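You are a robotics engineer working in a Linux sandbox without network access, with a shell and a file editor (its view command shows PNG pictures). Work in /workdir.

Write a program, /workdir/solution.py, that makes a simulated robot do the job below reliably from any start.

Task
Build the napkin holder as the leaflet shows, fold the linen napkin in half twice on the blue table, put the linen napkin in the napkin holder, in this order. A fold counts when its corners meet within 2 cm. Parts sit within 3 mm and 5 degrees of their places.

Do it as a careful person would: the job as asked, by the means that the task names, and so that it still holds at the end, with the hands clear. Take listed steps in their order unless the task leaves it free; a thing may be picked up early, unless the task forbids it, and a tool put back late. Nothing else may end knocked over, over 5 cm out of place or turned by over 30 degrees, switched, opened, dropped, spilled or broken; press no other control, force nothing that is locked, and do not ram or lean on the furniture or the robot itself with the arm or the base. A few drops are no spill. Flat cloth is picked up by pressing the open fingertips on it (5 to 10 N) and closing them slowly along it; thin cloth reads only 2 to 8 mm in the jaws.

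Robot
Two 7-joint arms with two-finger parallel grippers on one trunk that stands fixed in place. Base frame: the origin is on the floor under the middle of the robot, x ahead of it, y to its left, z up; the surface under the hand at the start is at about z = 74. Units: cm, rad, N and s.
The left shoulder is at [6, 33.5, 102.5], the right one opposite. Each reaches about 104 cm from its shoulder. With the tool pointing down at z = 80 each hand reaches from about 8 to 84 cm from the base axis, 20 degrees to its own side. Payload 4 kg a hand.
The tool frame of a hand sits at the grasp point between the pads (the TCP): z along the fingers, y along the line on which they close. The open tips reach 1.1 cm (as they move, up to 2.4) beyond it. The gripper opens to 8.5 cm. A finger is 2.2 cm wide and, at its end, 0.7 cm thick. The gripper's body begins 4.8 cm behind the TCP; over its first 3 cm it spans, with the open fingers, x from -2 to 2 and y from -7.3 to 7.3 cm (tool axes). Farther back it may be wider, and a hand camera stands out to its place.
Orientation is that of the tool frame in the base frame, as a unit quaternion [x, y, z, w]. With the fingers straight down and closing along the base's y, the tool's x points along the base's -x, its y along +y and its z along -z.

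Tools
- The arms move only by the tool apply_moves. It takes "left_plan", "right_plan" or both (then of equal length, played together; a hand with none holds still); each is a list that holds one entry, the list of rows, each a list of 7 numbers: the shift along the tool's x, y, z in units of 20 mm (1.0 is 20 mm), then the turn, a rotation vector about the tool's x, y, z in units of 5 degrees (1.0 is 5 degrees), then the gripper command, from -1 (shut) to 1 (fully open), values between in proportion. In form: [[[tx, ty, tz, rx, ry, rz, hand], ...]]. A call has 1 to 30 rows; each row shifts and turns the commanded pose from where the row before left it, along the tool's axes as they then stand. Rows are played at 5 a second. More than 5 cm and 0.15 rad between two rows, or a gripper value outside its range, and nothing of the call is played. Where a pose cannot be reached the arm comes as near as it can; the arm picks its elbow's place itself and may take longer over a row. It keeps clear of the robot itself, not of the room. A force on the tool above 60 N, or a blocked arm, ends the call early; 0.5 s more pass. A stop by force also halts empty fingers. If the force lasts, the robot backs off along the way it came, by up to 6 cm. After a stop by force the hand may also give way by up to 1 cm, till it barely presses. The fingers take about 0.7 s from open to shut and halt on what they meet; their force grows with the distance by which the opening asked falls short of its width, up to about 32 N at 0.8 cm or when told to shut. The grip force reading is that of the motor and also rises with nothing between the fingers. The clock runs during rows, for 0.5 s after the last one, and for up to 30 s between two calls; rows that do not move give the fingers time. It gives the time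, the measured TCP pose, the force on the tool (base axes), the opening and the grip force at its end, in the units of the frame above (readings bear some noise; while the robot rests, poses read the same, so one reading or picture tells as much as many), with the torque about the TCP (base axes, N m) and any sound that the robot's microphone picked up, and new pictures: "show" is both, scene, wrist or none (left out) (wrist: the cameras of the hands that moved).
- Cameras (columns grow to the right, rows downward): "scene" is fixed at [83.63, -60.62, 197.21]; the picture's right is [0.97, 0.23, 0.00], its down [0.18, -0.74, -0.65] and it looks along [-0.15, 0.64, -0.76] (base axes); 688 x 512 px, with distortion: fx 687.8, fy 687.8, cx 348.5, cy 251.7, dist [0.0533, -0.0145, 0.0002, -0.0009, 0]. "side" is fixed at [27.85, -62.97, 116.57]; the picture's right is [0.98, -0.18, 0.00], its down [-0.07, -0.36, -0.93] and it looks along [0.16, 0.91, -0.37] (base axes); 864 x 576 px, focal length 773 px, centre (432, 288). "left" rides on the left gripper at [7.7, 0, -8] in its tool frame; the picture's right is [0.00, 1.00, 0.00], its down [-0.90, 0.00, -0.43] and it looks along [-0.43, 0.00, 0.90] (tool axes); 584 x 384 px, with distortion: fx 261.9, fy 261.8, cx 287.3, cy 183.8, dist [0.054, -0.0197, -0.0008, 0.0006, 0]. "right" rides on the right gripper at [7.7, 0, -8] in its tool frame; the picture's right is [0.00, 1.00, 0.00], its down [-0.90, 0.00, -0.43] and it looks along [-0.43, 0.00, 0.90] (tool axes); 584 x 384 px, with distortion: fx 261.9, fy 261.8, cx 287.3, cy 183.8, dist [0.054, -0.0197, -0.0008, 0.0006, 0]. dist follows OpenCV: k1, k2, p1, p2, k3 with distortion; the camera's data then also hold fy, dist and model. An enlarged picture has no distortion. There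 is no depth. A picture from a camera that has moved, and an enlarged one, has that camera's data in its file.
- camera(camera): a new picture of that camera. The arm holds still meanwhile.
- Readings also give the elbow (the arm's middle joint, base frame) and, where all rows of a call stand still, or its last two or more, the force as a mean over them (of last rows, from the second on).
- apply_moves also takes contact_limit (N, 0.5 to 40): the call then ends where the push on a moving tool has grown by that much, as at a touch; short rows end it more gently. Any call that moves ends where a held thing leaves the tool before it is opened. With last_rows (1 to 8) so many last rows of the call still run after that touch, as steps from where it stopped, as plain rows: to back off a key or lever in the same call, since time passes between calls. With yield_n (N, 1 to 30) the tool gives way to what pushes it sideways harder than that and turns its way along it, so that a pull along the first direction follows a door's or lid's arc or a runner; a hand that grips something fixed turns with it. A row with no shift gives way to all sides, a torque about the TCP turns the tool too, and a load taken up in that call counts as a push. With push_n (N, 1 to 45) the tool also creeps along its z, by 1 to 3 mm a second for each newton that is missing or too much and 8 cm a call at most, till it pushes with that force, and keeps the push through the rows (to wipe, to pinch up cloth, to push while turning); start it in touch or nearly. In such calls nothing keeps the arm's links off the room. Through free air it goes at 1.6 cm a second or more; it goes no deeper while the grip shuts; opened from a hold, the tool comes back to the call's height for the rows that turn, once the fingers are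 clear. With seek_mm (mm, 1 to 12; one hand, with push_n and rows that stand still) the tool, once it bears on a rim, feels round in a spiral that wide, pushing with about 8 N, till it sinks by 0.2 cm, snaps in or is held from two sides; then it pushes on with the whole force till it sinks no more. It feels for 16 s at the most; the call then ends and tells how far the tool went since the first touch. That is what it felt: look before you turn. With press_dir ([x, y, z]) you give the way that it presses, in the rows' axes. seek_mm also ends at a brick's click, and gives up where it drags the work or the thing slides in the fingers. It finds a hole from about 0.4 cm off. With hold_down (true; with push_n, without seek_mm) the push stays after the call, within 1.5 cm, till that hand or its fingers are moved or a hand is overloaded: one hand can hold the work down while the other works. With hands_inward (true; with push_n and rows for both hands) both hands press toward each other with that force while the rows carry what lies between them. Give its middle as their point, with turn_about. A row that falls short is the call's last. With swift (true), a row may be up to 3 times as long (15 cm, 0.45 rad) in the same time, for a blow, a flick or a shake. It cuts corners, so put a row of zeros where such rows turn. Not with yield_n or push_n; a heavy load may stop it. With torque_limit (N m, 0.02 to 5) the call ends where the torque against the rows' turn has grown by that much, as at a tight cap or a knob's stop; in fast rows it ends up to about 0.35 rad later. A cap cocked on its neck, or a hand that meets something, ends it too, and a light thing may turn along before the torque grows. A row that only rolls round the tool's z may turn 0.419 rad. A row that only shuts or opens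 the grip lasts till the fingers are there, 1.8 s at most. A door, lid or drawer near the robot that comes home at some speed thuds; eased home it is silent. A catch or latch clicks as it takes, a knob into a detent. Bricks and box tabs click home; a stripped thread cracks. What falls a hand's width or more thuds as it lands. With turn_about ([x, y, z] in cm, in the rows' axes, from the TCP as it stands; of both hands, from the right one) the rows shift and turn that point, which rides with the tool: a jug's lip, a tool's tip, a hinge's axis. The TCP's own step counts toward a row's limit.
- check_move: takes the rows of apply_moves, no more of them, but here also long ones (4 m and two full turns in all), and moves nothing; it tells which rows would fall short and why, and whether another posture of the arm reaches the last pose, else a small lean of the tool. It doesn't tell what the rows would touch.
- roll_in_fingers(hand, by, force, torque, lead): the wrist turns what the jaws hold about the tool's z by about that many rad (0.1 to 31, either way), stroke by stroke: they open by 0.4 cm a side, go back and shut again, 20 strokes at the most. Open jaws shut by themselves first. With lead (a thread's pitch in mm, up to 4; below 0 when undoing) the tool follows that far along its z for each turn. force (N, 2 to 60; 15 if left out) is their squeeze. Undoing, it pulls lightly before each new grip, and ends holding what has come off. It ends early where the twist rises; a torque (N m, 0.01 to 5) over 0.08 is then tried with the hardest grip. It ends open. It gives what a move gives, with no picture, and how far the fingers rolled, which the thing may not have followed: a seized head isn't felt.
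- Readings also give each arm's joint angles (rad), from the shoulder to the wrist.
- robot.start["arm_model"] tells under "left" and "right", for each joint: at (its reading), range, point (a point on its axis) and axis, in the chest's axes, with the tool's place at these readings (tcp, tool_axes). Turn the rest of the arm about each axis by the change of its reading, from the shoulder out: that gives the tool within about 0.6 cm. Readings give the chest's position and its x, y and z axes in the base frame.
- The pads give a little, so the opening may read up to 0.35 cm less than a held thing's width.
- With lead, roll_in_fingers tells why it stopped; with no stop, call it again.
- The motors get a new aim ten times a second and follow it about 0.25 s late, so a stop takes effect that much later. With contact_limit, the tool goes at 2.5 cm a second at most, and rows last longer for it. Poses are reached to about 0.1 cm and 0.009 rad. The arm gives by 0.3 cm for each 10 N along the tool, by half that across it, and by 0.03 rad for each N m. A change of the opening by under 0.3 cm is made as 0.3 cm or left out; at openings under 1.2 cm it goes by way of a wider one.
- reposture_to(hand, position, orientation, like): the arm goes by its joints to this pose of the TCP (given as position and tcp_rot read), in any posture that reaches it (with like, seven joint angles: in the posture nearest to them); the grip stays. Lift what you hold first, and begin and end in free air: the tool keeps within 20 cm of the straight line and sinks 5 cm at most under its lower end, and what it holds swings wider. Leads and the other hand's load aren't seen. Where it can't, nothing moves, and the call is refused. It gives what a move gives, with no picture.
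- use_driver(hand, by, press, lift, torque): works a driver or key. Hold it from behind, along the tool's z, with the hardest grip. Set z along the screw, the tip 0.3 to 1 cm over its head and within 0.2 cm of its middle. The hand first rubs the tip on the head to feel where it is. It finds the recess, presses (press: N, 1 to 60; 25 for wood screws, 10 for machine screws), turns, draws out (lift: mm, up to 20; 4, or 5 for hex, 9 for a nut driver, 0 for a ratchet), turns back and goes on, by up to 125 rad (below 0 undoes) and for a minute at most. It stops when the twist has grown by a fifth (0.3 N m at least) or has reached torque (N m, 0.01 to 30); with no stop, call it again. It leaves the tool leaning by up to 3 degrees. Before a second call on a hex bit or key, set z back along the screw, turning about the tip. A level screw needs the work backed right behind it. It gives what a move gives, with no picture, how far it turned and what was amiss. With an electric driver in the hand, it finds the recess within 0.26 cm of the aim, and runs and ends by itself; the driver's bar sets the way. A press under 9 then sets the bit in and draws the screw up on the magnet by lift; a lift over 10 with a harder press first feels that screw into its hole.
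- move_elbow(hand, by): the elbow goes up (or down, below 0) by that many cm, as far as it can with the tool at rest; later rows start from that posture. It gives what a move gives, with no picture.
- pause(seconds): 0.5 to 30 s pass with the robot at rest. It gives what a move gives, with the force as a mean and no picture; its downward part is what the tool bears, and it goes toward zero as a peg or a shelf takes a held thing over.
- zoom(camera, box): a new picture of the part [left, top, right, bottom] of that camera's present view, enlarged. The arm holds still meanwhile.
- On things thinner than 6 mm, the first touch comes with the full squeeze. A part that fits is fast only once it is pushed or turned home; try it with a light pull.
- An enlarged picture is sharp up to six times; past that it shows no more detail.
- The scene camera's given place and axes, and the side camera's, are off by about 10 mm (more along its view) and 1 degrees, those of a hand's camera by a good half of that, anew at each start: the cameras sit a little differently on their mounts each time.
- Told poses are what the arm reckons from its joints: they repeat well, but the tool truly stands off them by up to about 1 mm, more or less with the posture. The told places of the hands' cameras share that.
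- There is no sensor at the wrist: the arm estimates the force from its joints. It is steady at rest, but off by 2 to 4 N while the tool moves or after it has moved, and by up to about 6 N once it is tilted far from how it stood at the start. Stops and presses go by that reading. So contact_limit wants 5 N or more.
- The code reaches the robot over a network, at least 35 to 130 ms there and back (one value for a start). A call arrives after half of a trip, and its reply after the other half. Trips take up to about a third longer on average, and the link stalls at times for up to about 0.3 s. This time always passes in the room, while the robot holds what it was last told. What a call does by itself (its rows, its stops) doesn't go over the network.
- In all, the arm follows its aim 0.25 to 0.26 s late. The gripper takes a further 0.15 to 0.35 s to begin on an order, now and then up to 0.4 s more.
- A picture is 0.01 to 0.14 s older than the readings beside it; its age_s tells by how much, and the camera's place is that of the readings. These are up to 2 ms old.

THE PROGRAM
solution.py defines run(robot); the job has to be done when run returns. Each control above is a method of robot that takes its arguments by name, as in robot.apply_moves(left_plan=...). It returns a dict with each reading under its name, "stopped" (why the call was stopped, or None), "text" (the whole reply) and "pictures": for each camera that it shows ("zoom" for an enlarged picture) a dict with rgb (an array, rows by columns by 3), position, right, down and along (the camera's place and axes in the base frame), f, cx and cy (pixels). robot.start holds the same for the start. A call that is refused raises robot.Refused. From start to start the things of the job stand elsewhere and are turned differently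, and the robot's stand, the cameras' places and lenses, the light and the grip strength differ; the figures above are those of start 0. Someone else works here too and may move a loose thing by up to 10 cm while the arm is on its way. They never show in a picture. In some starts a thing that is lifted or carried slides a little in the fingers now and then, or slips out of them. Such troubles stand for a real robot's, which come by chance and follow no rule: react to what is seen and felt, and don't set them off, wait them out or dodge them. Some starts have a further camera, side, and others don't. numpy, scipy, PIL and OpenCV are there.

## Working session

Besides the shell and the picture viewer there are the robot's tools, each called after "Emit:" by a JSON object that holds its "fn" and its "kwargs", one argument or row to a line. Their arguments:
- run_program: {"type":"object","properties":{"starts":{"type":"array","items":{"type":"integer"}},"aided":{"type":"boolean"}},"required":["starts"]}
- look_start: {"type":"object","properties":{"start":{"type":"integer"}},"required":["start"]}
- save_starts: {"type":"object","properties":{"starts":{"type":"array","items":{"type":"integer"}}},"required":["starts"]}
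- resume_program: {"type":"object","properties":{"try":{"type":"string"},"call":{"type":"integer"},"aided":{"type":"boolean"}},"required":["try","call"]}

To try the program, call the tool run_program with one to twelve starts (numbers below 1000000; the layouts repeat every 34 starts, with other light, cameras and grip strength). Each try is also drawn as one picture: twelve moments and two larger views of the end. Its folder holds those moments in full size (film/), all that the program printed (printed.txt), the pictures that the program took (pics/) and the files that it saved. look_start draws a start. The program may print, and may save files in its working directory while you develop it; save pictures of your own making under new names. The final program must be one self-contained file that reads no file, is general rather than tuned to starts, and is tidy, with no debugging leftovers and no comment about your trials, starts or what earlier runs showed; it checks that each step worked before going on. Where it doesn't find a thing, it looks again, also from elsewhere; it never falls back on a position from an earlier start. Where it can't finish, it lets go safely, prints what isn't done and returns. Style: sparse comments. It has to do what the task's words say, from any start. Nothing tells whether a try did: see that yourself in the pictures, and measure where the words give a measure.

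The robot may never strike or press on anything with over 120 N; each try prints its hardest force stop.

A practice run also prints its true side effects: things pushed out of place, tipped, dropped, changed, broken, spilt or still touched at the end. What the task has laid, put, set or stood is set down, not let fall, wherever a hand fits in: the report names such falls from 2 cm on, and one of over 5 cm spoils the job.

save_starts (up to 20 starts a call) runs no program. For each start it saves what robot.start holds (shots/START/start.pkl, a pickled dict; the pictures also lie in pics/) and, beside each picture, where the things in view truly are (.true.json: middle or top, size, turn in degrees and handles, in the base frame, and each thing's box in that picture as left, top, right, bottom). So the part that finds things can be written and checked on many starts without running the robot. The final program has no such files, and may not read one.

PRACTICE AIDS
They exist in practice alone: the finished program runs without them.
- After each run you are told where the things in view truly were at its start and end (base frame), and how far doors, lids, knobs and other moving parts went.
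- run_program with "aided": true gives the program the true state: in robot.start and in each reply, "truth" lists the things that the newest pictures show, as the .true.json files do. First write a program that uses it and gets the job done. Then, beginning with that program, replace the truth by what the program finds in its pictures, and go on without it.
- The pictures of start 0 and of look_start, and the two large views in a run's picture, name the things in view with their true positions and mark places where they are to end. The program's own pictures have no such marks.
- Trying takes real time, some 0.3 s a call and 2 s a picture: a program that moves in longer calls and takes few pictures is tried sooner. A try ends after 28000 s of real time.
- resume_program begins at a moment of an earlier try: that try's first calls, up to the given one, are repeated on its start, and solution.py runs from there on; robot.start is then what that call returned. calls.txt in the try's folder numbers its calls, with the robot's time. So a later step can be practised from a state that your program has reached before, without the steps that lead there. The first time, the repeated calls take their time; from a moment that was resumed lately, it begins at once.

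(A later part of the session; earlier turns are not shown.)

```bash
cd /workdir; ls; ls runs | tail -20; cat exp.py; cat explib.py
```

```text
__pycache__
exp.py
explib.py
last.py
lib.py
mk.sh
mont.py
pics
runs
shots
solution.py
src
start0
t1.py
t2.py
t3.py
t4.py
tl.py
v
014_start28
014_start3
015_start0
015_start13
015_start20
015_start25
015_start28
015_start31
015_start33
015_start40
015_start45
015_start9
016_start0
016_start16
016_start20
016_start25
016_start3
016_start33
016_start8
016_start9
def run(robot):
    rig = Rig(robot); L = rig.left; Rt = rig.right
    near=[t for t in rig.last['truth'] if t['name']=='blue table'][0]['top'][0]-34
    var=int(abs(L.p[0])*100)%2
    V=views_of(L,np.array([near+19,77.]),42); c=sheet(V,near); st(rig,f'var {var}','')
    A=corners(rig)[3][:2]; k=np.argmin(np.linalg.norm(c-A,axis=1)); c=np.roll(c,-k,0)
    best=None
    for sgn in (1,-1):
        pts=c[::sgn]
        n=16
        while n<75:
            q=pts[4:n]; u=unit(q[-1]-q[0])
            if np.abs((q-q[0])@perp(u)).max()>0.45: break
            n+=1
        if best is None or n>best[0]: best=(n,sgn,pts)
        log('hem',sgn,n*0.25)
    n,sgn,pts=best; j=n-10; u=unit(pts[j+5]-pts[j-5]); inward=perp(u)*sgn
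    off=0 if var==0 else math.pi/2
    yaw=min([angle_of(inward)+off,angle_of(inward)+off+math.pi],key=lambda y:max(-L.wrist_room(pts[j],down(y)),-L.wrist_room(pts[j],down(y+math.pi-angle_of(inward))))+ (5 if abs(L.unwound(pts[j],down(y))-L.unwound(pts[j],down(y+math.pi-angle_of(inward))))>math.pi else 0))
    pinch(L,pts[j]+inward*(1.2 if var==0 else 2.0),yaw,2.6)
    y2=yaw+math.pi-angle_of(inward)
    L.via([tipgoal(L,[near+12,72,122],yaw),tipgoal(L,[near+4,80,122],y2)],step=3); snap(rig,'hang')
    L.via([tipgoal(L,[near-5,82,122],y2),tipgoal(L,[near-5,82,106],y2)],step=2); snap(rig,'low')
    L.via([tipgoal(L,[near+12,82,90],y2),tipgoal(L,[near+30,82,80],y2),tipgoal(L,[near+47,82,75.5],y2)],step=2.5)
    L.grip(3); L.go(L.p+UP*8-L.R[:,2]*3)
    views_of(L,np.array([near+24,82.]),42,2); st(rig,'end','')
NAP = True
def lean_for(arm, p, margin=70.5, least=0.0):
    d = unit(np.asarray(p)[:2] - arm.shoulder[:2])
    for a in np.arange(least, 1.5, 0.02):
        if dist(p - 33.4 * at(d * math.sin(a), -math.cos(a)), arm.shoulder) <= margin: break
    return d * a
def tipgoal(arm, tip, yaw, least=0.0):
    tip=np.array(tip,float); t=lean_for(arm,tip,least=least); R=down(yaw,t)
    return tip-R[:,2]*2.45, R
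def pinch(arm, xy, yaw, width=3.2, force=7, rows=3):
    tilt=lean_for(arm,at(xy,77),70); R = down(yaw, tilt); z = R[:,2]
    low = 1.1*abs(R[2,0])+(width/2+0.5)*abs(R[2,1])
    p = at(xy, 74+low) - z*tip_reach(width)
    arm.width=width
    arm.via([(at(arm.p,max(arm.p[2],88)),None),(p+UP*10,R),(p+UP*2.5,R)])
    arm.go(p-UP*0.6,R,step=0.4,contact_limit=6)
    arm.grip(0,rows=rows,push_n=force,press_dir=list(map(float,-R[2]))); st(arm.rig,f'pinch {xy} lean {np.linalg.norm(tilt):.2f}',arm.name[0].upper())
def both(rig, goals, step=3.0, **kw):
    L,Rt=rig.left,rig.right
    pl=[];pr=[]
    for k in range(len(goals)):
        segs=[]
        for arm,j in ((L,0),(Rt,1)):
            g=[x[j] for x in goals[:k+1]]
            segs.append((arm.line(g,0.1,0.003)[len(arm.line(g[:-1],0.1,0.003)):] or arm.line(g,0.1,0.003)[-1:], len(arm.line(g,step))-len(arm.line(g[:-1],step))))
        n=max(s[1] for s in segs)
        for (seg,_),out in zip(segs,(pl,pr)):
            out+=[seg[max(0,round(len(seg)*(i+1)/n)-1)] for i in range(n)]
    return rig.play({L:pl,Rt:pr},**kw)
def aim(target, yaw, slant, d):
    R=down(yaw,heading(yaw)*(slant-0.25))
    cam=at(target,74)-d*at(heading(yaw)*math.sin(slant),-math.cos(slant))
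    return cam-R@[7.7,0,-8],R
def views_of(arm, c, d=38, n=3):
    b=arm.bearing(c); out=[]
    yaws=[b-0.5,b-2.3,b-4.1][:n]
    if abs(arm.unwound(arm.p,arm.R)-yaws[-1])<abs(arm.unwound(arm.p,arm.R)-yaws[0]): yaws.reverse()
    for yaw in yaws:
        for slant in np.arange(0.45,-0.3,-0.05):
            p,R=aim(c,yaw,slant,d)
            if arm.stretch(p,R)<1 and p[0]<66: break
        if arm.p[2]<88: arm.go(at(arm.p,90))
        arm.width=8.5; arm.go(p,R); out.append(arm.look())
    return out
def sheet(views, near):
    G=Grid((near-1,18),(near+52,104),0.15)
    L=[G.seen(v,np.clip((v.warm-np.interp(v.light,(480,700),(0.3,0.03)))/0.05,-1,1).astype(np.float32),74.1) for v in views]
    lo=np.min([np.where(ok,m,1) for m,ok in L],0); cnt=sum(ok for _,ok in L)
    m=(lo>0)&(cnt>0)&(G.xy[...,0]>near+0.3)
    m=largest(G.grown(G.grown(m,-0.3),0.3))
    cs,_=cv2.findContours(m.astype(np.uint8),cv2.RETR_EXTERNAL,cv2.CHAIN_APPROX_NONE)
    c=max(cs,key=cv2.contourArea)[:,0,::-1]*G.cell+G.lo
    s=np.r_[0,np.cumsum(np.linalg.norm(np.diff(c,axis=0),axis=1))]
    t=np.arange(0,s[-1],0.25); c=np.c_[np.interp(t,s,c[:,0]),np.interp(t,s,c[:,1])]
    c=ndimage.gaussian_filter1d(c,1,axis=0,mode='wrap')
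    if cv2.contourArea(c.astype(np.float32),True)<0: c=c[::-1]
    return c
def corners(rig): return np.array(nap(rig)['own_corners'])
def nice(L,p,yaws): return min(yaws,key=lambda y:abs(wrap(y-L.bearing(p)+math.pi)))
def snap(rig,tag):
    r=rig.call('camera',camera='scene'); st(rig,tag,'')
```

```bash
cd /workdir; cat src/base.py src/vision.py
```

```text
import math
import time

import cv2
import numpy as np
from scipy import ndimage, optimize
from scipy.spatial.transform import Rotation as Rot

UP = np.array([0.0, 0.0, 1.0])


class Trouble(Exception):
    pass


def unit(v):
    v = np.asarray(v, float)
    return v / (np.linalg.norm(v) + 1e-12)


def dist(a, b):
    return float(np.linalg.norm(np.asarray(a, float) - np.asarray(b, float)))


def wrap(a, period=2 * math.pi):
    return (a + period / 2) % period - period / 2


def heading(a):
    return np.array([math.cos(a), math.sin(a)])


def angle_of(v):
    return math.atan2(v[1], v[0])


def perp(v):
    return np.array([-v[1], v[0]])


def spun(v, a):
    return np.asarray(v) * math.cos(a) + perp(v) * math.sin(a)


def at(xy, z):
    return np.array([xy[0], xy[1], z], float)


def turn(axis, a):
    return Rot.from_rotvec(unit(axis) * a).as_matrix()


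def rotvec(R):
    return Rot.from_matrix(R).as_rotvec()


def down(yaw, tilt=(0.0, 0.0)):
    """Fingers down with the camera looking along yaw; tilt (rad, level vector) swings the tips that way."""
    return Rot.from_rotvec([tilt[1], -tilt[0], 0]).as_matrix() @ turn(UP, yaw) @ np.diag([-1.0, 1.0, -1.0])


def split(R):
    """The yaw and tilt of tool axes."""
    tilt = unit(R[:2, 2]) * math.acos(np.clip(-R[2, 2], -1, 1))
    return angle_of(-(down(0, tilt) @ np.diag([-1.0, 1.0, -1.0])).T @ R[:, 0]), tilt


def tip_reach(width):
    """How far the fingertips stand beyond the TCP at this opening."""
    return math.sqrt(5.715 ** 2 - (width / 2 - 0.49) ** 2) - 3.25


class Arm:
    def __init__(self, rig, name):
        self.rig, self.name = rig, name
        self.width = 8.5
        self.shoulder = np.array([6.0, 33.5 if name == "left" else -33.5, 102.5])
        self.roll_sign = -1 if name == "left" else 1
        self.fix = np.zeros(6)

    def read(self, key):
        return self.rig.last[f"{self.name}_{key}"]

    p = property(lambda self: np.array(self.read("position"), float))
    R = property(lambda self: Rot.from_quat(self.read("tcp_rot")).as_matrix())
    q = property(lambda self: np.array(self.read("joint angles"), float))
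    force = property(lambda self: np.array(self.read("ft_force"), float))
    opening = property(lambda self: float(self.read("gripper_width")))

    def rows(self, poses):
        p, R, out = self.p, self.R, []
        for pn, Rn, w in poses:
            out.append([*map(float, R.T @ (pn - p) / 2), *map(float, rotvec(R.T @ Rn) / math.radians(5)),
                        float(np.clip(w / 4.25 - 1, -1, 1))])
            p, R = pn, Rn
        return out

    def bearing(self, p):
        return angle_of(np.asarray(p)[:2] - self.shoulder[:2])

    def wrist_room(self, p, R):
        """How far the wrist's roll stays from its stop, which lies where the camera faces the shoulder."""
        return abs(wrap(split(R)[0] - self.bearing(p)))

    def stretch(self, p, R):
        """How far the wrist would stand beyond its reach."""
        return dist(p - 31 * R[:, 2], self.shoulder) - 71

    def look(self):
        return View(self.rig.call("camera", camera=self.name)["pictures"][self.name], self.fix, self.opening)

    def unwound(self, p, R):
        return self.bearing(p) + (split(R)[0] - self.bearing(p)) % (2 * math.pi) - 2 * math.pi

    def line(self, goals, step=4.5, spin=0.14, level=False):
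        """Poses along straight legs through the goals, rolling the way the wrist can; level keeps a held thing level."""
        p, R, out = self.p, self.R, []
        yaw, tilt = split(R)
        mid = self.bearing(p) - math.pi + self.q[6] * self.roll_sign
        yaw = mid + wrap(yaw - mid)
        for pn, Rn in goals:
            pn, Rn = (p if pn is None else np.asarray(pn, float)), (R if Rn is None else Rn)
            if out and dist(p, pn) < 0.2 and np.allclose(R, Rn):
                continue
            change, bend = self.unwound(pn, Rn) - yaw, split(Rn)[1] - tilt
            if abs(wrap(change)) < 0.05 and dist(p, pn) < 12:
                change = wrap(change)
            n = max(1, math.ceil(dist(p, pn) / step), math.ceil((abs(change) + np.linalg.norm(bend)) / spin))
            for t in np.arange(1, n + 1) / n:
                lean = tilt + bend * t
                if level:
                    lean = (1 - t) * spun(tilt, change * t) + t * spun(tilt + bend, change * (t - 1))
                out.append((p + (pn - p) * t, down(yaw + change * t, lean), self.width))
            p, R, yaw, tilt = pn, Rn, yaw + change, tilt + bend
        return out

    def go(self, p=None, R=None, width=None, step=4.5, spin=0.14, **kw):
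        if width is not None:
            self.width = width
        return self.rig.play({self: self.line([(p, R)], step, spin)}, **kw)

    def via(self, goals, step=4.5, spin=0.14, level=False, **kw):
        return self.rig.play({self: self.line(goals, step, spin, level)}, **kw)

    def push(self, force, rows=4, **kw):
        return self.rig.play({self: [(self.p, self.R, self.width)] * rows}, push_n=force, press_dir=[*map(float, -self.R[2])], **kw)

    def grip(self, width, rows=1, **kw):
        widths = np.linspace(self.width, width, rows + 1)[1:]
        return self.rig.play({self: [(self.p, self.R, w) for w in widths]}, **kw)


class Rig:
    def __init__(self, robot):
        self.robot = robot
        self.last = dict(robot.start)
        self.left, self.right = Arm(self, "left"), Arm(self, "right")

    def call(self, name, **kw):
        reply = getattr(self.robot, name)(**kw)
        self.last.update(reply)
        return reply

    def play(self, paths, **kw):
        """Plays pose lists for one or both arms; gives the reason for a stop, if any."""
        n = max(map(len, paths.values()))
        paths = {a: ps + [ps[-1]] * (n - len(ps)) for a, ps in paths.items()}
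        size = math.ceil(n / math.ceil(n / 30))
        for k in range(0, n, size):
            plans = {f"{a.name}_plan": [a.rows(ps[k:k + size])] for a, ps in paths.items()}
            reply = self.call("apply_moves", **plans, **kw)
            for a, ps in paths.items():
                a.width = ps[k:k + size][-1][2]
            if reply["stopped"]:
                return reply["stopped"]
        return None


TABLE = 74.0
BASE, SLAT, POST = np.array([27.8, 27.8, 1.8]), np.array([21.2, 1.2, 3.6]), np.array([2.0, 2.0, 4.8])
BASE_TOP, SOCKET, CHAMFER = TABLE + 1.8, 12.2, 0.1


class View:
    """One picture with its camera; fix is the camera's mounting error (shift, turn) in its own axes."""

    def __init__(self, pic, fix=None, opening=None):
        self.rgb = np.asarray(pic["rgb"])
        self.told = np.array(pic["position"], float), Rot.from_matrix(np.array([pic[k] for k in ("right", "down", "along")], float).T).as_matrix()
        self.K = np.array([[pic["f"], 0, pic["cx"] - 0.5], [0, pic.get("fy", pic["f"]), pic["cy"] - 0.5], [0, 0, 1]])
        self.lens = np.array(pic.get("dist", np.zeros(5)), float)
        self.mount(np.zeros(6) if fix is None else fix)
        img = cv2.GaussianBlur(self.rgb.astype(np.float32), (0, 0), 0.7)
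        r, g, b = cv2.split(img)
        self.light = r + g + b
        self.shade = np.sqrt(self.light)
        self.tint = r - b
        self.warm = (r - b) / (r + b + 12)
        self.colour = np.sqrt(img)
        # Sun bleaches the blue top to white, so bright pixels must be truly warm to count as a thing.
        self.thing = np.clip((self.warm - np.interp(self.light, (420, 660), (-0.08, 0.015))) / np.interp(self.light, (420, 700), (0.06, 0.02)), -1, 1).astype(np.float32)
        self.free = np.ones(r.shape, np.float32)
        if opening is not None:
            self.hide_hand(opening)

    def mount(self, fix):
        self.pos = self.told[0] + self.told[1] @ fix[:3]
        self.axes = self.told[1] @ Rot.from_rotvec(fix[3:]).as_matrix()

    def pixels(self, X):
        z = np.maximum(X[..., 2], 1e-3)
        x, y = np.clip(X[..., 0] / z, -1.5, 1.5), np.clip(X[..., 1] / z, -1.5, 1.5)
        k1, k2, p1, p2, k3 = self.lens
        s = x * x + y * y
        radial = 1 + s * (k1 + s * (k2 + s * k3))
        u = x * radial + 2 * p1 * x * y + p2 * (s + 2 * x * x)
        v = y * radial + p1 * (s + 2 * y * y) + 2 * p2 * x * y
        return np.stack([u * self.K[0, 0] + self.K[0, 2], v * self.K[1, 1] + self.K[1, 2]], -1)

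    def project(self, P):
        return self.pixels((np.asarray(P, float) - self.pos) @ self.axes)

    def rays(self, uv):
        n = cv2.undistortPoints(np.asarray(uv, float).reshape(-1, 1, 2), self.K, self.lens).reshape(-1, 2)
        return np.c_[n, np.ones(len(n))] @ self.axes.T

    def ground(self, uv, z):
        d = self.rays(uv)
        return self.pos + d * ((z - self.pos[2]) / np.minimum(d[:, 2], -1e-3))[:, None]

    def hide_hand(self, opening):
        """Masks the fingers and their links, which the hand's own camera always sees."""
        to_camera = np.array([[0, 1, 0], [-0.903, 0, -0.43], [-0.43, 0, 0.903]])
        y, tip = opening / 2, tip_reach(opening)
        for side in (1, -1):
            for box in ([(1.3, y - 0.25, tip + 0.3), (1.3, y + 1.0, tip + 0.3), (1.4, y - 0.3, tip - 4), (1.4, y + 1.5, tip - 4)],
                        [(1.7, y - 0.1, tip - 3.4), (1.7, y + 2.0, tip - 3.2), (2.2, y + 3.6, tip - 4.6), (2.2, 8.0, -7.0), (2.2, 0.3, -7.5)]):
                pts = np.array([(s * a, side * b, c) for a, b, c in box for s in (1, -1)])
                uv = self.project(self.told[0] + (pts - [7.7, 0, -8]) @ to_camera.T @ self.told[1].T)
                cv2.fillConvexPoly(self.free, cv2.convexHull(uv.astype(np.int32)), 0)
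        self.free = cv2.erode(self.free, np.ones((13, 13), np.uint8))

    def covers(self, box, uv, margin=3):
        hull = cv2.convexHull(self.project(box.corners()).astype(np.float32))
        return np.array([cv2.pointPolygonTest(hull, (float(u), float(v)), True) > -margin for u, v in uv])

    def sample(self, image, uv, outside=0.0):
        uv = np.asarray(uv, np.float32)
        grid = uv if uv.ndim == 3 else uv.reshape(-1, 1, 2)
        out = cv2.remap(image, grid[..., 0], grid[..., 1], cv2.INTER_LINEAR, borderValue=outside)
        return out.reshape(uv.shape[:-1] + image.shape[2:])


class Grid:
    """A level map of the table: rows run along x, columns along y."""

    def __init__(self, lo, hi, cell):
        self.lo, self.cell = np.array(lo, float), cell
        self.xy = np.stack(np.meshgrid(np.arange(lo[0], hi[0], cell), np.arange(lo[1], hi[1], cell), indexing="ij"), -1)

    def seen(self, view, image, z):
        """The image laid on the plane z, and where the view covers it."""
        uv = view.project(np.dstack([self.xy, np.full(self.xy.shape[:2], z)]))
        return view.sample(image, uv), view.sample(view.free, uv) > 0.99

    def index(self, xy):
        return (np.asarray(xy, float)[..., :2] - self.lo) / self.cell

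    def value(self, image, xy, outside=0.0):
        ij = np.moveaxis(self.index(xy), -1, 0)
        return ndimage.map_coordinates(image.astype(np.float32), ij.reshape(2, -1), order=1, cval=outside).reshape(ij.shape[1:])

    def fill(self, polygon, grow=0.0):
        mask = np.zeros(self.xy.shape[:2], np.uint8)
        cv2.fillPoly(mask, [np.round(self.index(polygon)[:, ::-1] * 16).astype(np.int32)], 1, shift=4)
        return self.grown(mask > 0, grow) if grow else mask > 0

    def depth(self, mask):
        return cv2.distanceTransform(mask.astype(np.uint8), cv2.DIST_L2, 5) * self.cell

    def grown(self, mask, by):
        return self.depth(~mask) <= by if by > 0 else self.depth(mask) > -by
```

```bash
cd /workdir; cat src/parts.py src/build.py src/dbg.py
```

```text
class Box:
    def __init__(self, size, centre, axes):
        self.size, self.centre, self.axes = size, np.asarray(centre, float), axes

    yaw = property(lambda self: angle_of(self.axes[:, 0]))

    def points(self, local):
        return self.centre + np.asarray(local, float) @ self.axes.T

    def shifted(self, x):
        """The box after a level move (x, y, yaw)."""
        return Box(self.size, self.centre + at(x, 0), turn(UP, x[2]) @ self.axes)

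    def corners(self):
        return self.points(np.array(list(np.ndindex(2, 2, 2))) * self.size - self.size / 2)

    def footprint(self):
        return cv2.convexHull(self.corners()[:, :2].astype(np.float32))[:, 0]

    def gap(self, P):
        outside = np.abs((np.asarray(P, float) - self.centre) @ self.axes) - self.size / 2
        return np.linalg.norm(np.maximum(outside, 0), axis=-1) + np.minimum(outside.max(-1), 0)

    def outline(self, view):
        """Points on the outline as the view sees it, with the edge's direction and the way inward."""
        eye, half, e, out = (view.pos - self.centre) @ self.axes, self.size / 2, np.eye(3), []
        for k, i, j in ((0, 1, 2), (1, 2, 0), (2, 0, 1)):
            for a, b in ((1, 1), (1, -1), (-1, 1), (-1, -1)):
                if (a * eye[i] > half[i]) != (b * eye[j] > half[j]):
                    edge = a * half[i] * e[i] + b * half[j] * e[j]
                    out += [(edge + t * e[k], e[k], -edge) for t in np.linspace(0.25 - half[k], half[k] - 0.25, 5 + int(half[k]))]
        return np.array(out)


HOLES = [(a * SOCKET, b * SOCKET) for a in (1, -1) for b in (1, -1)]
GROOVES = [(0, SOCKET), (0, -SOCKET), (-SOCKET, 0)]


def top_marks(sockets):
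    """Points on the rims of the base and of these sockets, in the base's frame, whose +x is the open side."""
    out = []
    for c in [(0, 0)] + sockets:
        size = (2.02, 2.02) if all(c) else (21.23, 1.25) if c[1] else (1.25, 21.23) if c[0] else BASE[:2]
        for n in np.array([(1, 0), (-1, 0), (0, 1), (0, -1)]):
            across, along = np.abs(n) @ size, np.abs(perp(n)) @ size
            out += [(at(c + n * across / 2 + perp(n) * t, BASE[2] / 2 - CHAMFER), at(perp(n), 0), at(n if any(c) else -n, 0))
                    for t in np.linspace(0.35 - along / 2, along / 2 - 0.35, 5 + int(along / 2))]
    return np.array(out)


class Edges:
    """For marks on a box, the nearest places in a picture where the image rises in the marks' direction."""

    def __init__(self, view, box, marks, image, span, least, hidden_by=()):
        P, along, inward = box.points(marks[:, 0]), marks[:, 1] @ box.axes.T, marks[:, 2] @ box.axes.T
        uv = view.project(P)
        t = view.project(P + 0.05 * along) - uv
        n = np.stack([-t[:, 1], t[:, 0]], 1) / (np.linalg.norm(t, axis=1, keepdims=True) + 1e-9)
        n *= np.sign(np.sum(n * (view.project(P + 0.05 * inward) - uv), 1))[:, None]
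        s = np.arange(-span - 1, span + 1.01, 0.5)
        line = uv[:, None] + s[None, :, None] * n[:, None]
        profile = view.sample(image, line)
        rise = profile[:, 4:] - profile[:, :-4]
        if rise.ndim == 3:
            rise = np.linalg.norm(rise, axis=2)
        k = np.clip(np.argmax(rise * (1 - 0.3 * (s[2:-2] / span) ** 2), 1), 1, rise.shape[1] - 2)
        a, b, c = (rise[np.arange(len(k)), k + d] for d in (-1, 0, 1))
        offset = s[2:-2][k] + 0.25 * np.clip((a - c) / np.minimum(a - 2 * b + c, -1e-6), -2, 2)
        visible = view.sample(view.free, line[:, [0, -1]]).min(1) > 0.99
        for other in hidden_by:
            visible &= ~view.covers(other, uv)
        ok = visible & (b > least)
        self.view, self.count = view, int(visible.sum())
        self.local, self.uv, self.n = marks[ok, 0], (uv + offset[:, None] * n)[ok], n[ok]

    def errors(self, box):
        return np.sum((self.view.project(box.points(self.local)) - self.uv) * self.n, 1)


def fit(model, prior, find, spans):
    """Fits model(x), a box, to the edges that find(box, span) gives; returns it and the share of edges that agree."""
    x = np.zeros(len(prior))
    for span in spans:
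        edges = find(model(x), span)

        def errors(x):
            box = model(x)
            return np.concatenate([e.errors(box) for e in edges] + [x / prior])
        x = optimize.least_squares(errors, x, loss="cauchy", f_scale=max(span / 4, 0.6), x_scale=prior, max_nfev=12).x
    agree = np.sum(np.abs(errors(x)[:-len(x)]) < 1.5)
    return model(x), agree / max(sum(e.count for e in edges), 12)


def outline_edges(views, box, span, hidden_by=()):
    return [Edges(v, box, box.outline(v), v.tint, span, 5, hidden_by) for v in views]


def base_edges(views, base, span, sockets, hidden_by=()):
    if span > 5:
        return outline_edges(views, base, span, hidden_by)
    return [Edges(v, base, top_marks(sockets), v.shade, span, 1.2, hidden_by) for v in views]


def match(grid, image, length, width, margin, angles):
    """For each cell, how well a rectangle there covers the image and leaves its margin free, and at which angle."""
    n = math.ceil((math.hypot(length, width) / 2 + margin + 0.5) / grid.cell)
    xy = np.stack(np.mgrid[-n:n + 1, -n:n + 1], -1) * grid.cell
    scores = []
    for a in angles:
        out = np.maximum(np.abs(xy @ heading(a)) - length / 2, np.abs(xy @ perp(heading(a))) - width / 2)
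        inside, ring = np.clip(-out / grid.cell, 0, 1), (out > 0.4) & (out < 0.4 + margin)
        scores.append(cv2.filter2D(image, -1, inside / inside.sum() - 0.6 * ring / ring.sum(), borderType=cv2.BORDER_CONSTANT))
    return np.max(scores, 0), np.asarray(angles)[np.argmax(scores, 0)]


def spot_base(views):
    """The base as a wooden square with blue around it, or None."""
    grid = Grid((15, -30), (95, 70), 0.4)
    layers = [grid.seen(v, np.clip((v.warm - 0.1) / 0.15, -1, 1), BASE_TOP) for v in views]
    wood = sum(m * ok for m, ok in layers) / np.maximum(sum(ok for _, ok in layers), 1).astype(np.float32)
    score, angle = match(grid, wood, BASE[0], BASE[1], 1.5, np.radians(np.arange(0, 90, 3)))
    k = np.unravel_index(np.argmax(score), score.shape)
    return Box(BASE, at(grid.xy[k], TABLE + BASE[2] / 2), turn(UP, angle[k])) if score[k] > 0.8 else None


def face_open_side(views, base):
    """Turns the base's frame so that +x is the side without a groove."""
    def contrast(box):
        t = np.linspace(-9, 9, 19)
        groove, board = (box.points(np.c_[np.full(19, x), t, np.full(19, 0.8)]) for x in (SOCKET, SOCKET - 2))
        seen = [v.sample(v.free, v.project(groove)) > 0.99 for v in views]
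        steps = np.concatenate([(v.sample(v.shade, v.project(board)) - v.sample(v.shade, v.project(groove)))[ok] for v, ok in zip(views, seen)])
        return np.median(np.abs(steps)) if len(steps) else np.inf
    return min((base.shifted((0, 0, k * math.pi / 2)) for k in range(4)), key=contrast)


def calibrate(groups, base):
    """Fits the base together with the mounting error of each group's camera."""
    prior = np.array([3, 3, 0.3] + [0.7, 0.7, 0.7, 0.02, 0.02, 0.02] * len(groups))
    views = sum(groups, [])

    def model(x, start):
        for k, group in enumerate(groups):
            for v in group:
                v.mount(fixes[k] + x[3 + 6 * k:9 + 6 * k])
        model.x = x
        return start.shifted(x)
    fixes = np.zeros((len(groups), 6))
    base, _ = fit(lambda x: model(x, base), prior, lambda b, span: outline_edges(views, b, span), (18, 10, 6))
    fixes = fixes + model.x[3:].reshape(-1, 6)
    base = face_open_side(views, base)
    base, share = fit(lambda x: model(x, base), prior, lambda b, span: base_edges(views, b, span, HOLES + GROOVES), (4, 2, 2))
    return base, fixes + model.x[3:].reshape(-1, 6), share


def occupied(grid, views, heights):
    """From -1 to 1: whether something other than the blue top fills these heights over each cell in every view."""
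    layers = [grid.seen(v, v.thing, TABLE + z) for v in views for z in heights]
    lowest = np.sort([np.where(ok, m, 1) for m, ok in layers], 0)[:len(heights)].mean(0)
    return np.where(sum(ok for _, ok in layers) > len(heights), lowest, -1).astype(np.float32)


def settle(views, box, spans=(6, 3, 2), hidden_by=()):
    return fit(box.shifted, np.array([1.5, 1.5, 0.5]), lambda b, span: outline_edges(views, b, span, hidden_by), spans)


def spot_parts(grid, views, allowed, size, axes):
    """Boxes of this size and attitude that rest on the table, the best seen first."""
    extent, found = np.abs(axes) @ size, []
    filled = occupied(grid, views, np.linspace(0.3, extent[2] - 0.4, 3))
    score, angle = match(grid, filled, extent[0], extent[1], 0.8, np.arange(0, math.pi, 0.1 if extent[0] < 10 else 0.04))
    score[~allowed] = 0
    for _ in range(14):
        k = np.unravel_index(np.argmax(score), score.shape)
        if score[k] < 0.8:
            break
        box = Box(size, at(grid.xy[k], TABLE + extent[2] / 2), turn(UP, angle[k]) @ axes)
        box, share = settle(views, box)
        if share > 0.55 and share + score[k] > 1.8:
            found.append((share + score[k], box))
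        score[grid.fill(box.footprint(), 1.2 + extent[1] / 2)] = 0
    return [box for _, box in sorted(found, key=lambda f: -f[0])]


class Room:
    """The table top, and the leaflet that leans back at its far side."""

    def __init__(self, views):
        self.grid = grid = Grid((14, -22), (96, 112), 0.3)
        blue = np.any([(m < -0.5) & ok for m, ok in (grid.seen(v, v.thing, TABLE) for v in views)], 0)
        blue = largest(grid.grown(grid.grown(blue, -0.7), 0.7))
        self.near = float(np.percentile(grid.xy[np.argmax(blue, 0), 0, 0][blue.any(0)], 20))
        self.right = float(np.percentile(grid.xy[0, np.argmax(blue, 1), 1][blue.any(1)], 20))
        behind = grid.xy[..., 0] > self.near + 33
        blobs, n = ndimage.label(grid.grown(grid.grown(occupied(grid, views, (0.3,)) > 0, -1.5), 1.5) & behind)
        blobs = [blobs == k + 1 for k in range(n)]
        board = max(blobs, key=lambda m: np.sum(m & (grid.xy[..., 0] > self.near + 46) & (np.abs(grid.xy[..., 1] - 42) < 28)))
        cols = np.flatnonzero(board.any(0))
        front = grid.xy[np.argmax(board, 0)[cols], cols]
        line = cv2.fitLine(front.astype(np.float32), cv2.DIST_L1, 0, 0.01, 0.01).ravel()
        self.foot, self.back = line[2:], perp(line[:2]) * np.sign(perp(line[:2])[0])
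        along = (front[np.abs((front - self.foot) @ self.back) < 1.5] - self.foot) @ perp(self.back)
        self.ends = min(along.min(), along.max() - 42), max(along.max(), along.min() + 42)
        level = np.dstack([grid.xy, np.full(blue.shape, TABLE)])
        self.top = np.all((grid.xy > (self.near, self.right)) & (grid.xy < (self.near + 64, 100)), -1) & (self.leaflet_gap(level) > 0.3)

    def leaflet_gap(self, P):
        d = np.asarray(P, float) - at(self.foot, TABLE)
        along = d[..., :2] @ perp(self.back)
        return np.max([d @ at(-0.81 * self.back, 0.59), self.ends[0] - along, along - self.ends[1], d[..., 2] - 27], 0)


def largest(mask):
    blobs, n = ndimage.label(mask)
    return blobs == 1 + np.argmax(np.bincount(blobs.ravel())[1:]) if n else mask


def hand_points(p, R, width):
    """Points on the fingers, the gripper's body, the camera and the wrist."""
    y, tip = width / 2, tip_reach(width)
    half = [(x, y + dy, tip - dz) for x in (-1.1, 0, 1.1) for dy, dz in ((0, 0), (0.7, 0), (0.9, 1.5), (1.2, 3.2))]
    half += [(x, b, z) for x in (-2, 2) for b, z in ((y + 3.6, tip - 5), (7.3, -5.5), (7.3, -7.8))]
    half += [(10.5, 3, -7), (10.5, 3, -12), (5, 3, -6.5)] + [(x, b, z) for x, b in ((6, 0), (4, 4), (0, 6), (-4, 4), (-6, 0)) for z in (-14, -22)]
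    return p + np.array(half + [(x, -b, z) for x, b, z in half]) @ R.T


class Builder:
    """Puts the slats and posts into the base with the left hand."""

    def __init__(self, rig):
        self.rig, self.arm = rig, rig.left
        self.base = self.room = self.held = self.origin = None
        self.loose, self.filled = [], []

    def free_sockets(self, size):
        return [s for s in (GROOVES if size is SLAT else HOLES) if s not in self.filled]

    def seat(self, socket):
        size, sunk = (POST, 1.2) if all(socket) else (SLAT, 0.9)
        centre = self.base.points(at(socket, (BASE[2] + size[2]) / 2 - sunk))
        return Box(size, centre, self.base.axes @ turn(UP, 0 if socket[1] else math.pi / 2))

    def seated(self):
        return [self.seat(s) for s in self.filled]

    def view_from(self, arm, p, yaw, tilt=(0, 0)):
        rise = [(at(arm.p, 92), None)] if arm.p[2] < 90 else []
        arm.width = 8.5 if arm.p[2] >= 90 else arm.width
        arm.via(rise + [(p, down(yaw, tilt))])
        return arm.look()

    def circle(self, arm, centre, yaws):
        """Views of the base from different sides, heights and leans."""
        plan = zip(yaws, (96, 101, 95, 99), (6, -6, 7, -7), (0.0, -0.25, 0.1, -0.15))
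        return [self.view_from(arm, at(centre + perp(heading(yaw)) * side - heading(yaw) * lean * 20, z), yaw, heading(yaw) * lean) for yaw, z, side, lean in plan]

    def survey(self):
        stations = [((50, 26, 102), -4.7), ((56, 45, 104), -3.1), ((48, 72, 102), -1.5), ((42, 58, 102), -0.1), ((44, 38, 102), -0.7)]
        if dist(self.arm.p, stations[0][0]) > dist(self.arm.p, stations[-2][0]):
            stations.reverse()
        return [self.view_from(self.arm, p, yaw) for p, yaw in stations]

    def get_bearings(self):
        left, right = self.rig.left, self.rig.right
        first = [right.look()]
        for p, yaw in (((40, 10, 108), -0.1), ((50, -2, 108), -4.4), (None, None)):
            self.base = spot_base(first)
            if self.base or p is None:
                break
            first.append(self.view_from(right, p, yaw))
        if not self.base:
            raise Trouble("the holder's base was not found")
        centre = self.base.centre[:2]
        theirs = first + self.circle(right, centre, (-0.2, -1.4, -2.5, -3.4))
        right.go((26, -34, 108), down(-2.5))
        survey = self.survey()
        ours = self.circle(left, centre, (-4.7, -3.6, -2.4, -1.4))
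        self.base, fixes, share = calibrate([ours + survey, theirs], spot_base(ours[-2:] + theirs[-2:]) or self.base)
        dbg('cal', self, share, fixes)
        if share < 0.6:
            raise Trouble("the cameras could not be checked against the base")
        left.fix, right.fix = fixes
        self.room = Room(survey + ours + theirs)
        self.find_parts(survey)

    def find_parts(self, views):
        grid = self.room.grid
        allowed = self.room.top & ~grid.fill(self.base.footprint(), 0.3)
        self.loose = []
        for size in (SLAT, POST):
            if self.free_sockets(size):
                for box in spot_parts(grid, views, allowed, size, np.eye(3))[:len(self.free_sockets(size))]:
                    self.loose.append(box)
                    allowed &= ~grid.fill(box.footprint(), 0.8)
        dbg('parts', self)

    def find_base(self, views):
        rough = spot_base(views)
        if rough:
            rough = rough.shifted((0, 0, wrap(rough.yaw - self.base.yaw, math.pi / 2) - (rough.yaw - self.base.yaw)))
            self.base = rough
            return self.refit_base(views, (10, 5, 3, 2))
        return False

    def refit_base(self, views, spans=(5, 3, 2)):
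        hidden = self.seated() + ([self.held_box()] if self.held else [])
        sockets = self.free_sockets(SLAT) + self.free_sockets(POST)
        base, share = fit(self.base.shifted, np.array([1, 1, 0.05]), lambda b, span: base_edges(views, b, span, sockets, hidden), spans)
        dbg('base', self, base, share)
        if share > 0.6:
            self.base = base
        return share > 0.6

    def held_box(self, held=None):
        held, p, R = held or self.held, self.arm.p, self.arm.R
        return Box(held.size, p + R @ held.centre, R @ held.axes)

    @staticmethod
    def tool_for(held, box):
        R = box.axes @ held.axes.T
        return box.centre - R @ held.centre, R

    def cost(self, held, box, width, others):
        """How awkward it is to hold the box there with this grasp; infinite where it cannot be done."""
        p, R = self.tool_for(held, box)
        stretch, room = self.arm.stretch(p + 4 * UP, R), self.arm.wrist_room(p, R)
        points = hand_points(p, R, width)
        gap = min([self.room.leaflet_gap(points).min() - 1] + [o.gap(points).min() for o in others])
        if stretch > 0.5 or room < 0.4 or gap < -0.35:
            return math.inf
        return max(0, stretch + 2) * 0.4 + 4 * max(0, 0.5 - gap) + 2 * max(0, 0.8 - room)

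    def goals(self, held):
        """The seats that this grasp can fill, with their cost."""
        out, turns = [], 2 if held.size is SLAT else 4
        for socket in self.free_sockets(held.size):
            for k in range(turns):
                goal = self.seat(socket).shifted((0, 0, 2 * math.pi * k / turns))
                out.append((self.cost(held, Box(goal.size, goal.centre + UP * 0.8, goal.axes), goal.size[1] + 0.8, self.seated()), socket, goal))
        return [g for g in out if g[0] < math.inf]

    def plan(self, parts):
        """The part and the grasp that are easiest to take and to put in."""
        options = []
        for part in parts:
            slat = part.size is SLAT
            others = [o for o in self.loose if o is not part] + self.seated() + [self.base]
            for shift in (2.0, 3.5, 5.0, 6.5) if slat else (0.0,):
                for lean in (0, 0.15, -0.15, 0.3, -0.3, 0.45, -0.45):
                    R = down(math.pi, (lean, 0))
                    p = np.array([shift, 0, part.size[2] / 2 - 1.55]) - R[:, 2] * tip_reach(part.size[1])
                    held = Box(part.size, -R.T @ p, R.T)
                    goals = self.goals(held)
                    for k in range(0, 4, 2 if slat else 1):
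                        box = part.shifted((0, 0, k * math.pi / 2))
                        take = self.cost(held, box, part.size[1] + 1.6, others) + 3 * abs(lean) + 0.1 * shift
                        roll = self.arm.unwound(*self.tool_for(held, box))
                        for put, socket, goal in goals:
                            swing = abs(self.arm.unwound(*self.tool_for(held, goal)) - roll)
                            options.append((take + put + 0.1 * swing, part, box, held))
        best = min(options, key=lambda o: o[0], default=(math.inf,))
        return best[1:] if best[0] < math.inf else None

    def travel(self, p, R):
        """Goes over everything on the table, and turns only well away from the leaflet."""
        arm, z = self.arm, max(p[2], 86)
        limit = self.room.foot[0] - (14 if self.held and self.held.size is SLAT else 4)
        start, end = (np.array([min(q[0], limit), q[1], z]) for q in (arm.p, p))
        return arm.via([(at(arm.p, max(arm.p[2], z)), None), (start, None), (end, R), (at(p, z), R), (p, R)], level=True)

    def arrive(self, p, R):
        for _ in range(3):
            self.arm.go(p, R, step=2.5)
            if dist(self.arm.p, p) < 0.07 and np.linalg.norm(rotvec(self.arm.R.T @ R)) < 0.008:
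                break

    def take(self, part, box, held):
        arm, width = self.arm, part.size[1]
        others = [o for o in self.loose if o is not part]
        p, R = self.tool_for(held, box)
        arm.width = width + 3
        self.travel(p + UP * 6.5, R)
        for _ in range(2):
            found, share = settle([arm.look()], box, (12, 6, 3, 2), others)
            dbg('part', self, found, share)
            if share < 0.6:
                return False
            shift, box = dist(found.centre, box.centre), found
            p, R = self.tool_for(held, box)
            if shift < 0.6:
                break
            arm.go(p + UP * 6.5, R)
        arm.go(p + UP * 2.2, R, width=width + 1.6)
        if arm.go(p, R, step=0.6, contact_limit=8):
            arm.go(p + UP * 8)
            return False
        arm.grip(0)
        self.loose.remove(part)
        if abs(arm.opening - width) > 0.3:
            arm.grip(width + 1.6)
            arm.go(p + UP * 8)
            return False
        R = arm.R
        self.held = Box(part.size, R.T @ (box.centre - arm.p), R.T @ box.axes)
        self.origin = box
        arm.go(arm.p + UP * 7.5, step=2.5)
        dbg('lifted', self)
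        return True

    def holding(self):
        if self.held and abs(self.arm.opening - self.held.size[1]) > 0.35:
            self.held = None
        return self.held is not None

    def put_in(self):
        arm = self.arm
        for _ in range(3):
            goals = self.goals(self.held) if self.holding() else []
            if not goals:
                return False
            roll = arm.unwound(arm.p, arm.R)
            _, socket, goal = min(goals, key=lambda g: g[0] + 0.1 * abs(arm.unwound(*self.tool_for(self.held, g[2])) - roll))
            p, R = self.tool_for(self.held, goal)
            aside = at(unit(self.base.centre[:2] - goal.centre[:2]) * 4 + unit(R[:2, 0]) * 3, 0) if goal.size is SLAT else 0
            self.travel(p + UP * 7 + aside, R)
            if not self.holding():
                return False
            yaw = goal.yaw - self.base.yaw
            if self.refit_base([arm.look()]):
                goal = self.seat(socket)
                return self.insert(socket, goal.shifted((0, 0, self.base.yaw + yaw - goal.yaw)))
            arm.go(at(self.base.centre * 0.6 + arm.p * 0.4, 102))
            self.find_base([arm.look()])
        return False

    def insert(self, socket, goal):
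        arm = self.arm
        p, R = self.tool_for(self.held, goal)
        sunk = BASE_TOP - goal.centre[2] + goal.size[2] / 2
        arm.go(p + UP * 7, R)
        self.arrive(p + UP * 3.2, R)
        dbg('hover', self, goal)
        if not self.holding():
            return False
        arm.via([(p + UP * (sunk + 0.3), R)] + [(p + UP * z, R) for z in np.arange(sunk + 0.1, -0.2, -0.21)], step=0.45, contact_limit=12)
        dbg('seek', self, goal)
        if arm.p[2] - p[2] > sunk - 0.35 and self.holding():
            arm.push(10, seek_mm=3.5)
            dbg('seek', self, goal)
        if arm.p[2] - p[2] > sunk - 0.3 or not self.holding():
            arm.go(p + UP * 7, step=2)
            return False
        return self.press_home(socket, self.held_box(), goal)

    def press_home(self, socket, part, goal):
        """Lets go, and presses with the shut fingertips, whose height then tells whether the part is home."""
        arm, R = self.arm, self.arm.R
        arm.go(arm.p + UP * 0.1, width=goal.size[1] + 0.9)
        self.held = None
        lowest = R[:, 2] * tip_reach(0) + R[:, 0] * np.clip(-R[2, 0] * 8, -0.9, 0.9)
        p = at(part.centre, goal.centre[2] + goal.size[2] / 2) - lowest
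        arm.via([(arm.p + UP * 3.2, None), (p + UP * 2.2, R)])
        arm.go(p + UP * 1.4, R, width=0)
        arm.go(p - UP * 0.9, R, step=0.3, contact_limit=7)
        arm.push(20)
        proud = arm.p[2] - p[2]
        dbg('press', self, goal, proud)
        arm.go(arm.p + UP * 5)
        if abs(proud) < 0.3:
            self.filled.append(socket)
        return abs(proud) < 0.3

    def set_down(self, box):
        arm = self.arm
        p, R = self.tool_for(self.held, box)
        self.travel(p + UP * 7.5, R)
        arm.go(p + UP * 3, R)
        arm.go(p - UP * 0.6, R, step=0.4, contact_limit=9)
        arm.grip(box.size[1] + 1.6, rows=3)
        self.held = None
        arm.go(arm.p + UP * 7)
        self.loose.append(box)

    def build(self):
        self.get_bearings()
        for _ in range(20):
            size = SLAT if self.free_sockets(SLAT) else POST
            if not self.free_sockets(size):
                return
            plan = self.plan([b for b in self.loose if b.size is size])
            if not (plan and self.take(*plan) and self.put_in()):
                dbg('failed', self)
                self.misses = getattr(self, 'misses', 0) + 1
                if self.holding():
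                    self.set_down(self.origin)
                else:
                    self.find_parts(self.survey())
                if self.misses > 2: break
        raise Trouble("the holder is not complete")

import pickle
T0 = time.time()
NAP = False
LOG = open('log.txt', 'w')
VIEWS = []
np.set_printoptions(precision=2, suppress=True, linewidth=200)
def log(*a):
    print(*a, file=LOG, flush=True)
def truth(rig, name):
    return [t for t in rig.last.get('truth', []) if t['name'] == name and 'centre' in t]
def nap(rig):
    t = truth(rig, 'linen napkin')
    return t[0] if t else None
def st(rig, tag, arms='L'):
    o = f"[{rig.last['t']:.0f}s c{rig.calls} v{len(VIEWS)-1}] {tag}"
    for a in (rig.left, rig.right):
        if a.name[0].upper() in arms:
            o += f" {a.name[0].upper()} p={a.p} F={a.force} w={a.opening} gf={a.read('grip_force')}"
    n = nap(rig)
    if n and NAP: o += f" nap={n['own_corners']} open={n['lies_open']} top={n['top_z']}"
    log(o)
Rig.calls = 0
_call = Rig.call
def call(self, name, **kw):
    r = _call(self, name, **kw); self.calls += 1
    if r.get('stopped') and 'force on the tool changed' not in r['stopped']: log('   STOP', r['stopped'][:200])
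    if 'seek_mm' in kw: log('   SEEK', r['text'][:260].replace('\n', ' '))
    return r
Rig.call = call
_look = Arm.look
def look(self):
    v = _look(self); pic = dict(self.rig.last['pictures'][self.name]); pic['rgb'] = None
    VIEWS.append(dict(arm=self.name, pic=pic, opening=self.opening, p=self.p, R=self.R, fix=self.fix, truth=self.rig.last.get('truth'), call=self.rig.calls))
    cv2.imwrite(f'v{len(VIEWS)-1:03d}.png', v.rgb[..., ::-1])
    pickle.dump(VIEWS, open('views.pkl', 'wb'))
    return v
Arm.look = look
def err(rig, box):
    name, per = {21.2: ('side slat', 180), 2.0: ('corner post', 90), 27.8: ('napkin holder', 90)}[box.size[0]]
    T = truth(rig, name)
    if not T: return f'at {box.centre}'
    t = min(T, key=lambda t: dist(t['centre'], box.centre))
    return f"err {box.centre - t['centre']} {wrap(math.degrees(box.yaw) - t['yaw'], per):.0f} tilt {t['tilt']}/{math.degrees(math.acos(min(1,abs(box.axes[2,2])))):.1f}"
def dbg(tag, self, *a):
    rig = self.rig
    if tag == 'cal': st(rig, f'cal {a[0]:.2f} {a[1][:, :3].ravel()} {err(rig, self.base)}', '')
    elif tag == 'parts': st(rig, 'parts ' + ' '.join(f'{b.size[0]}{b.centre}' for b in self.loose), '')
    elif tag in ('base', 'part'): st(rig, f'{tag} {a[1]:.2f} {err(rig, a[0])}', '')
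    elif tag == 'grasp':
        h = self.held_box(); VIEWS[-1]['held'] = (self.held.size, self.held.centre, self.held.axes)
        st(rig, f'{tag} {a[1]:.2f} {err(rig, a[0])} moved {a[0].centre - h.centre} {np.degrees(rotvec(h.axes.T @ a[0].axes))}', '')
    elif tag == 'hover': st(rig, f'hover {self.held_box().centre - a[0].centre} lean {np.linalg.norm(split(self.arm.R)[1]):.2f}')
    elif tag == 'seek': st(rig, f'seek {self.held_box().centre - a[0].centre}')
    elif tag == 'press': st(rig, f'press {a[1]:.2f}')
    elif tag == 'lifted': st(rig, tag)
    else: st(rig, tag + ' ' + ' '.join(map(str, a)), '')
```

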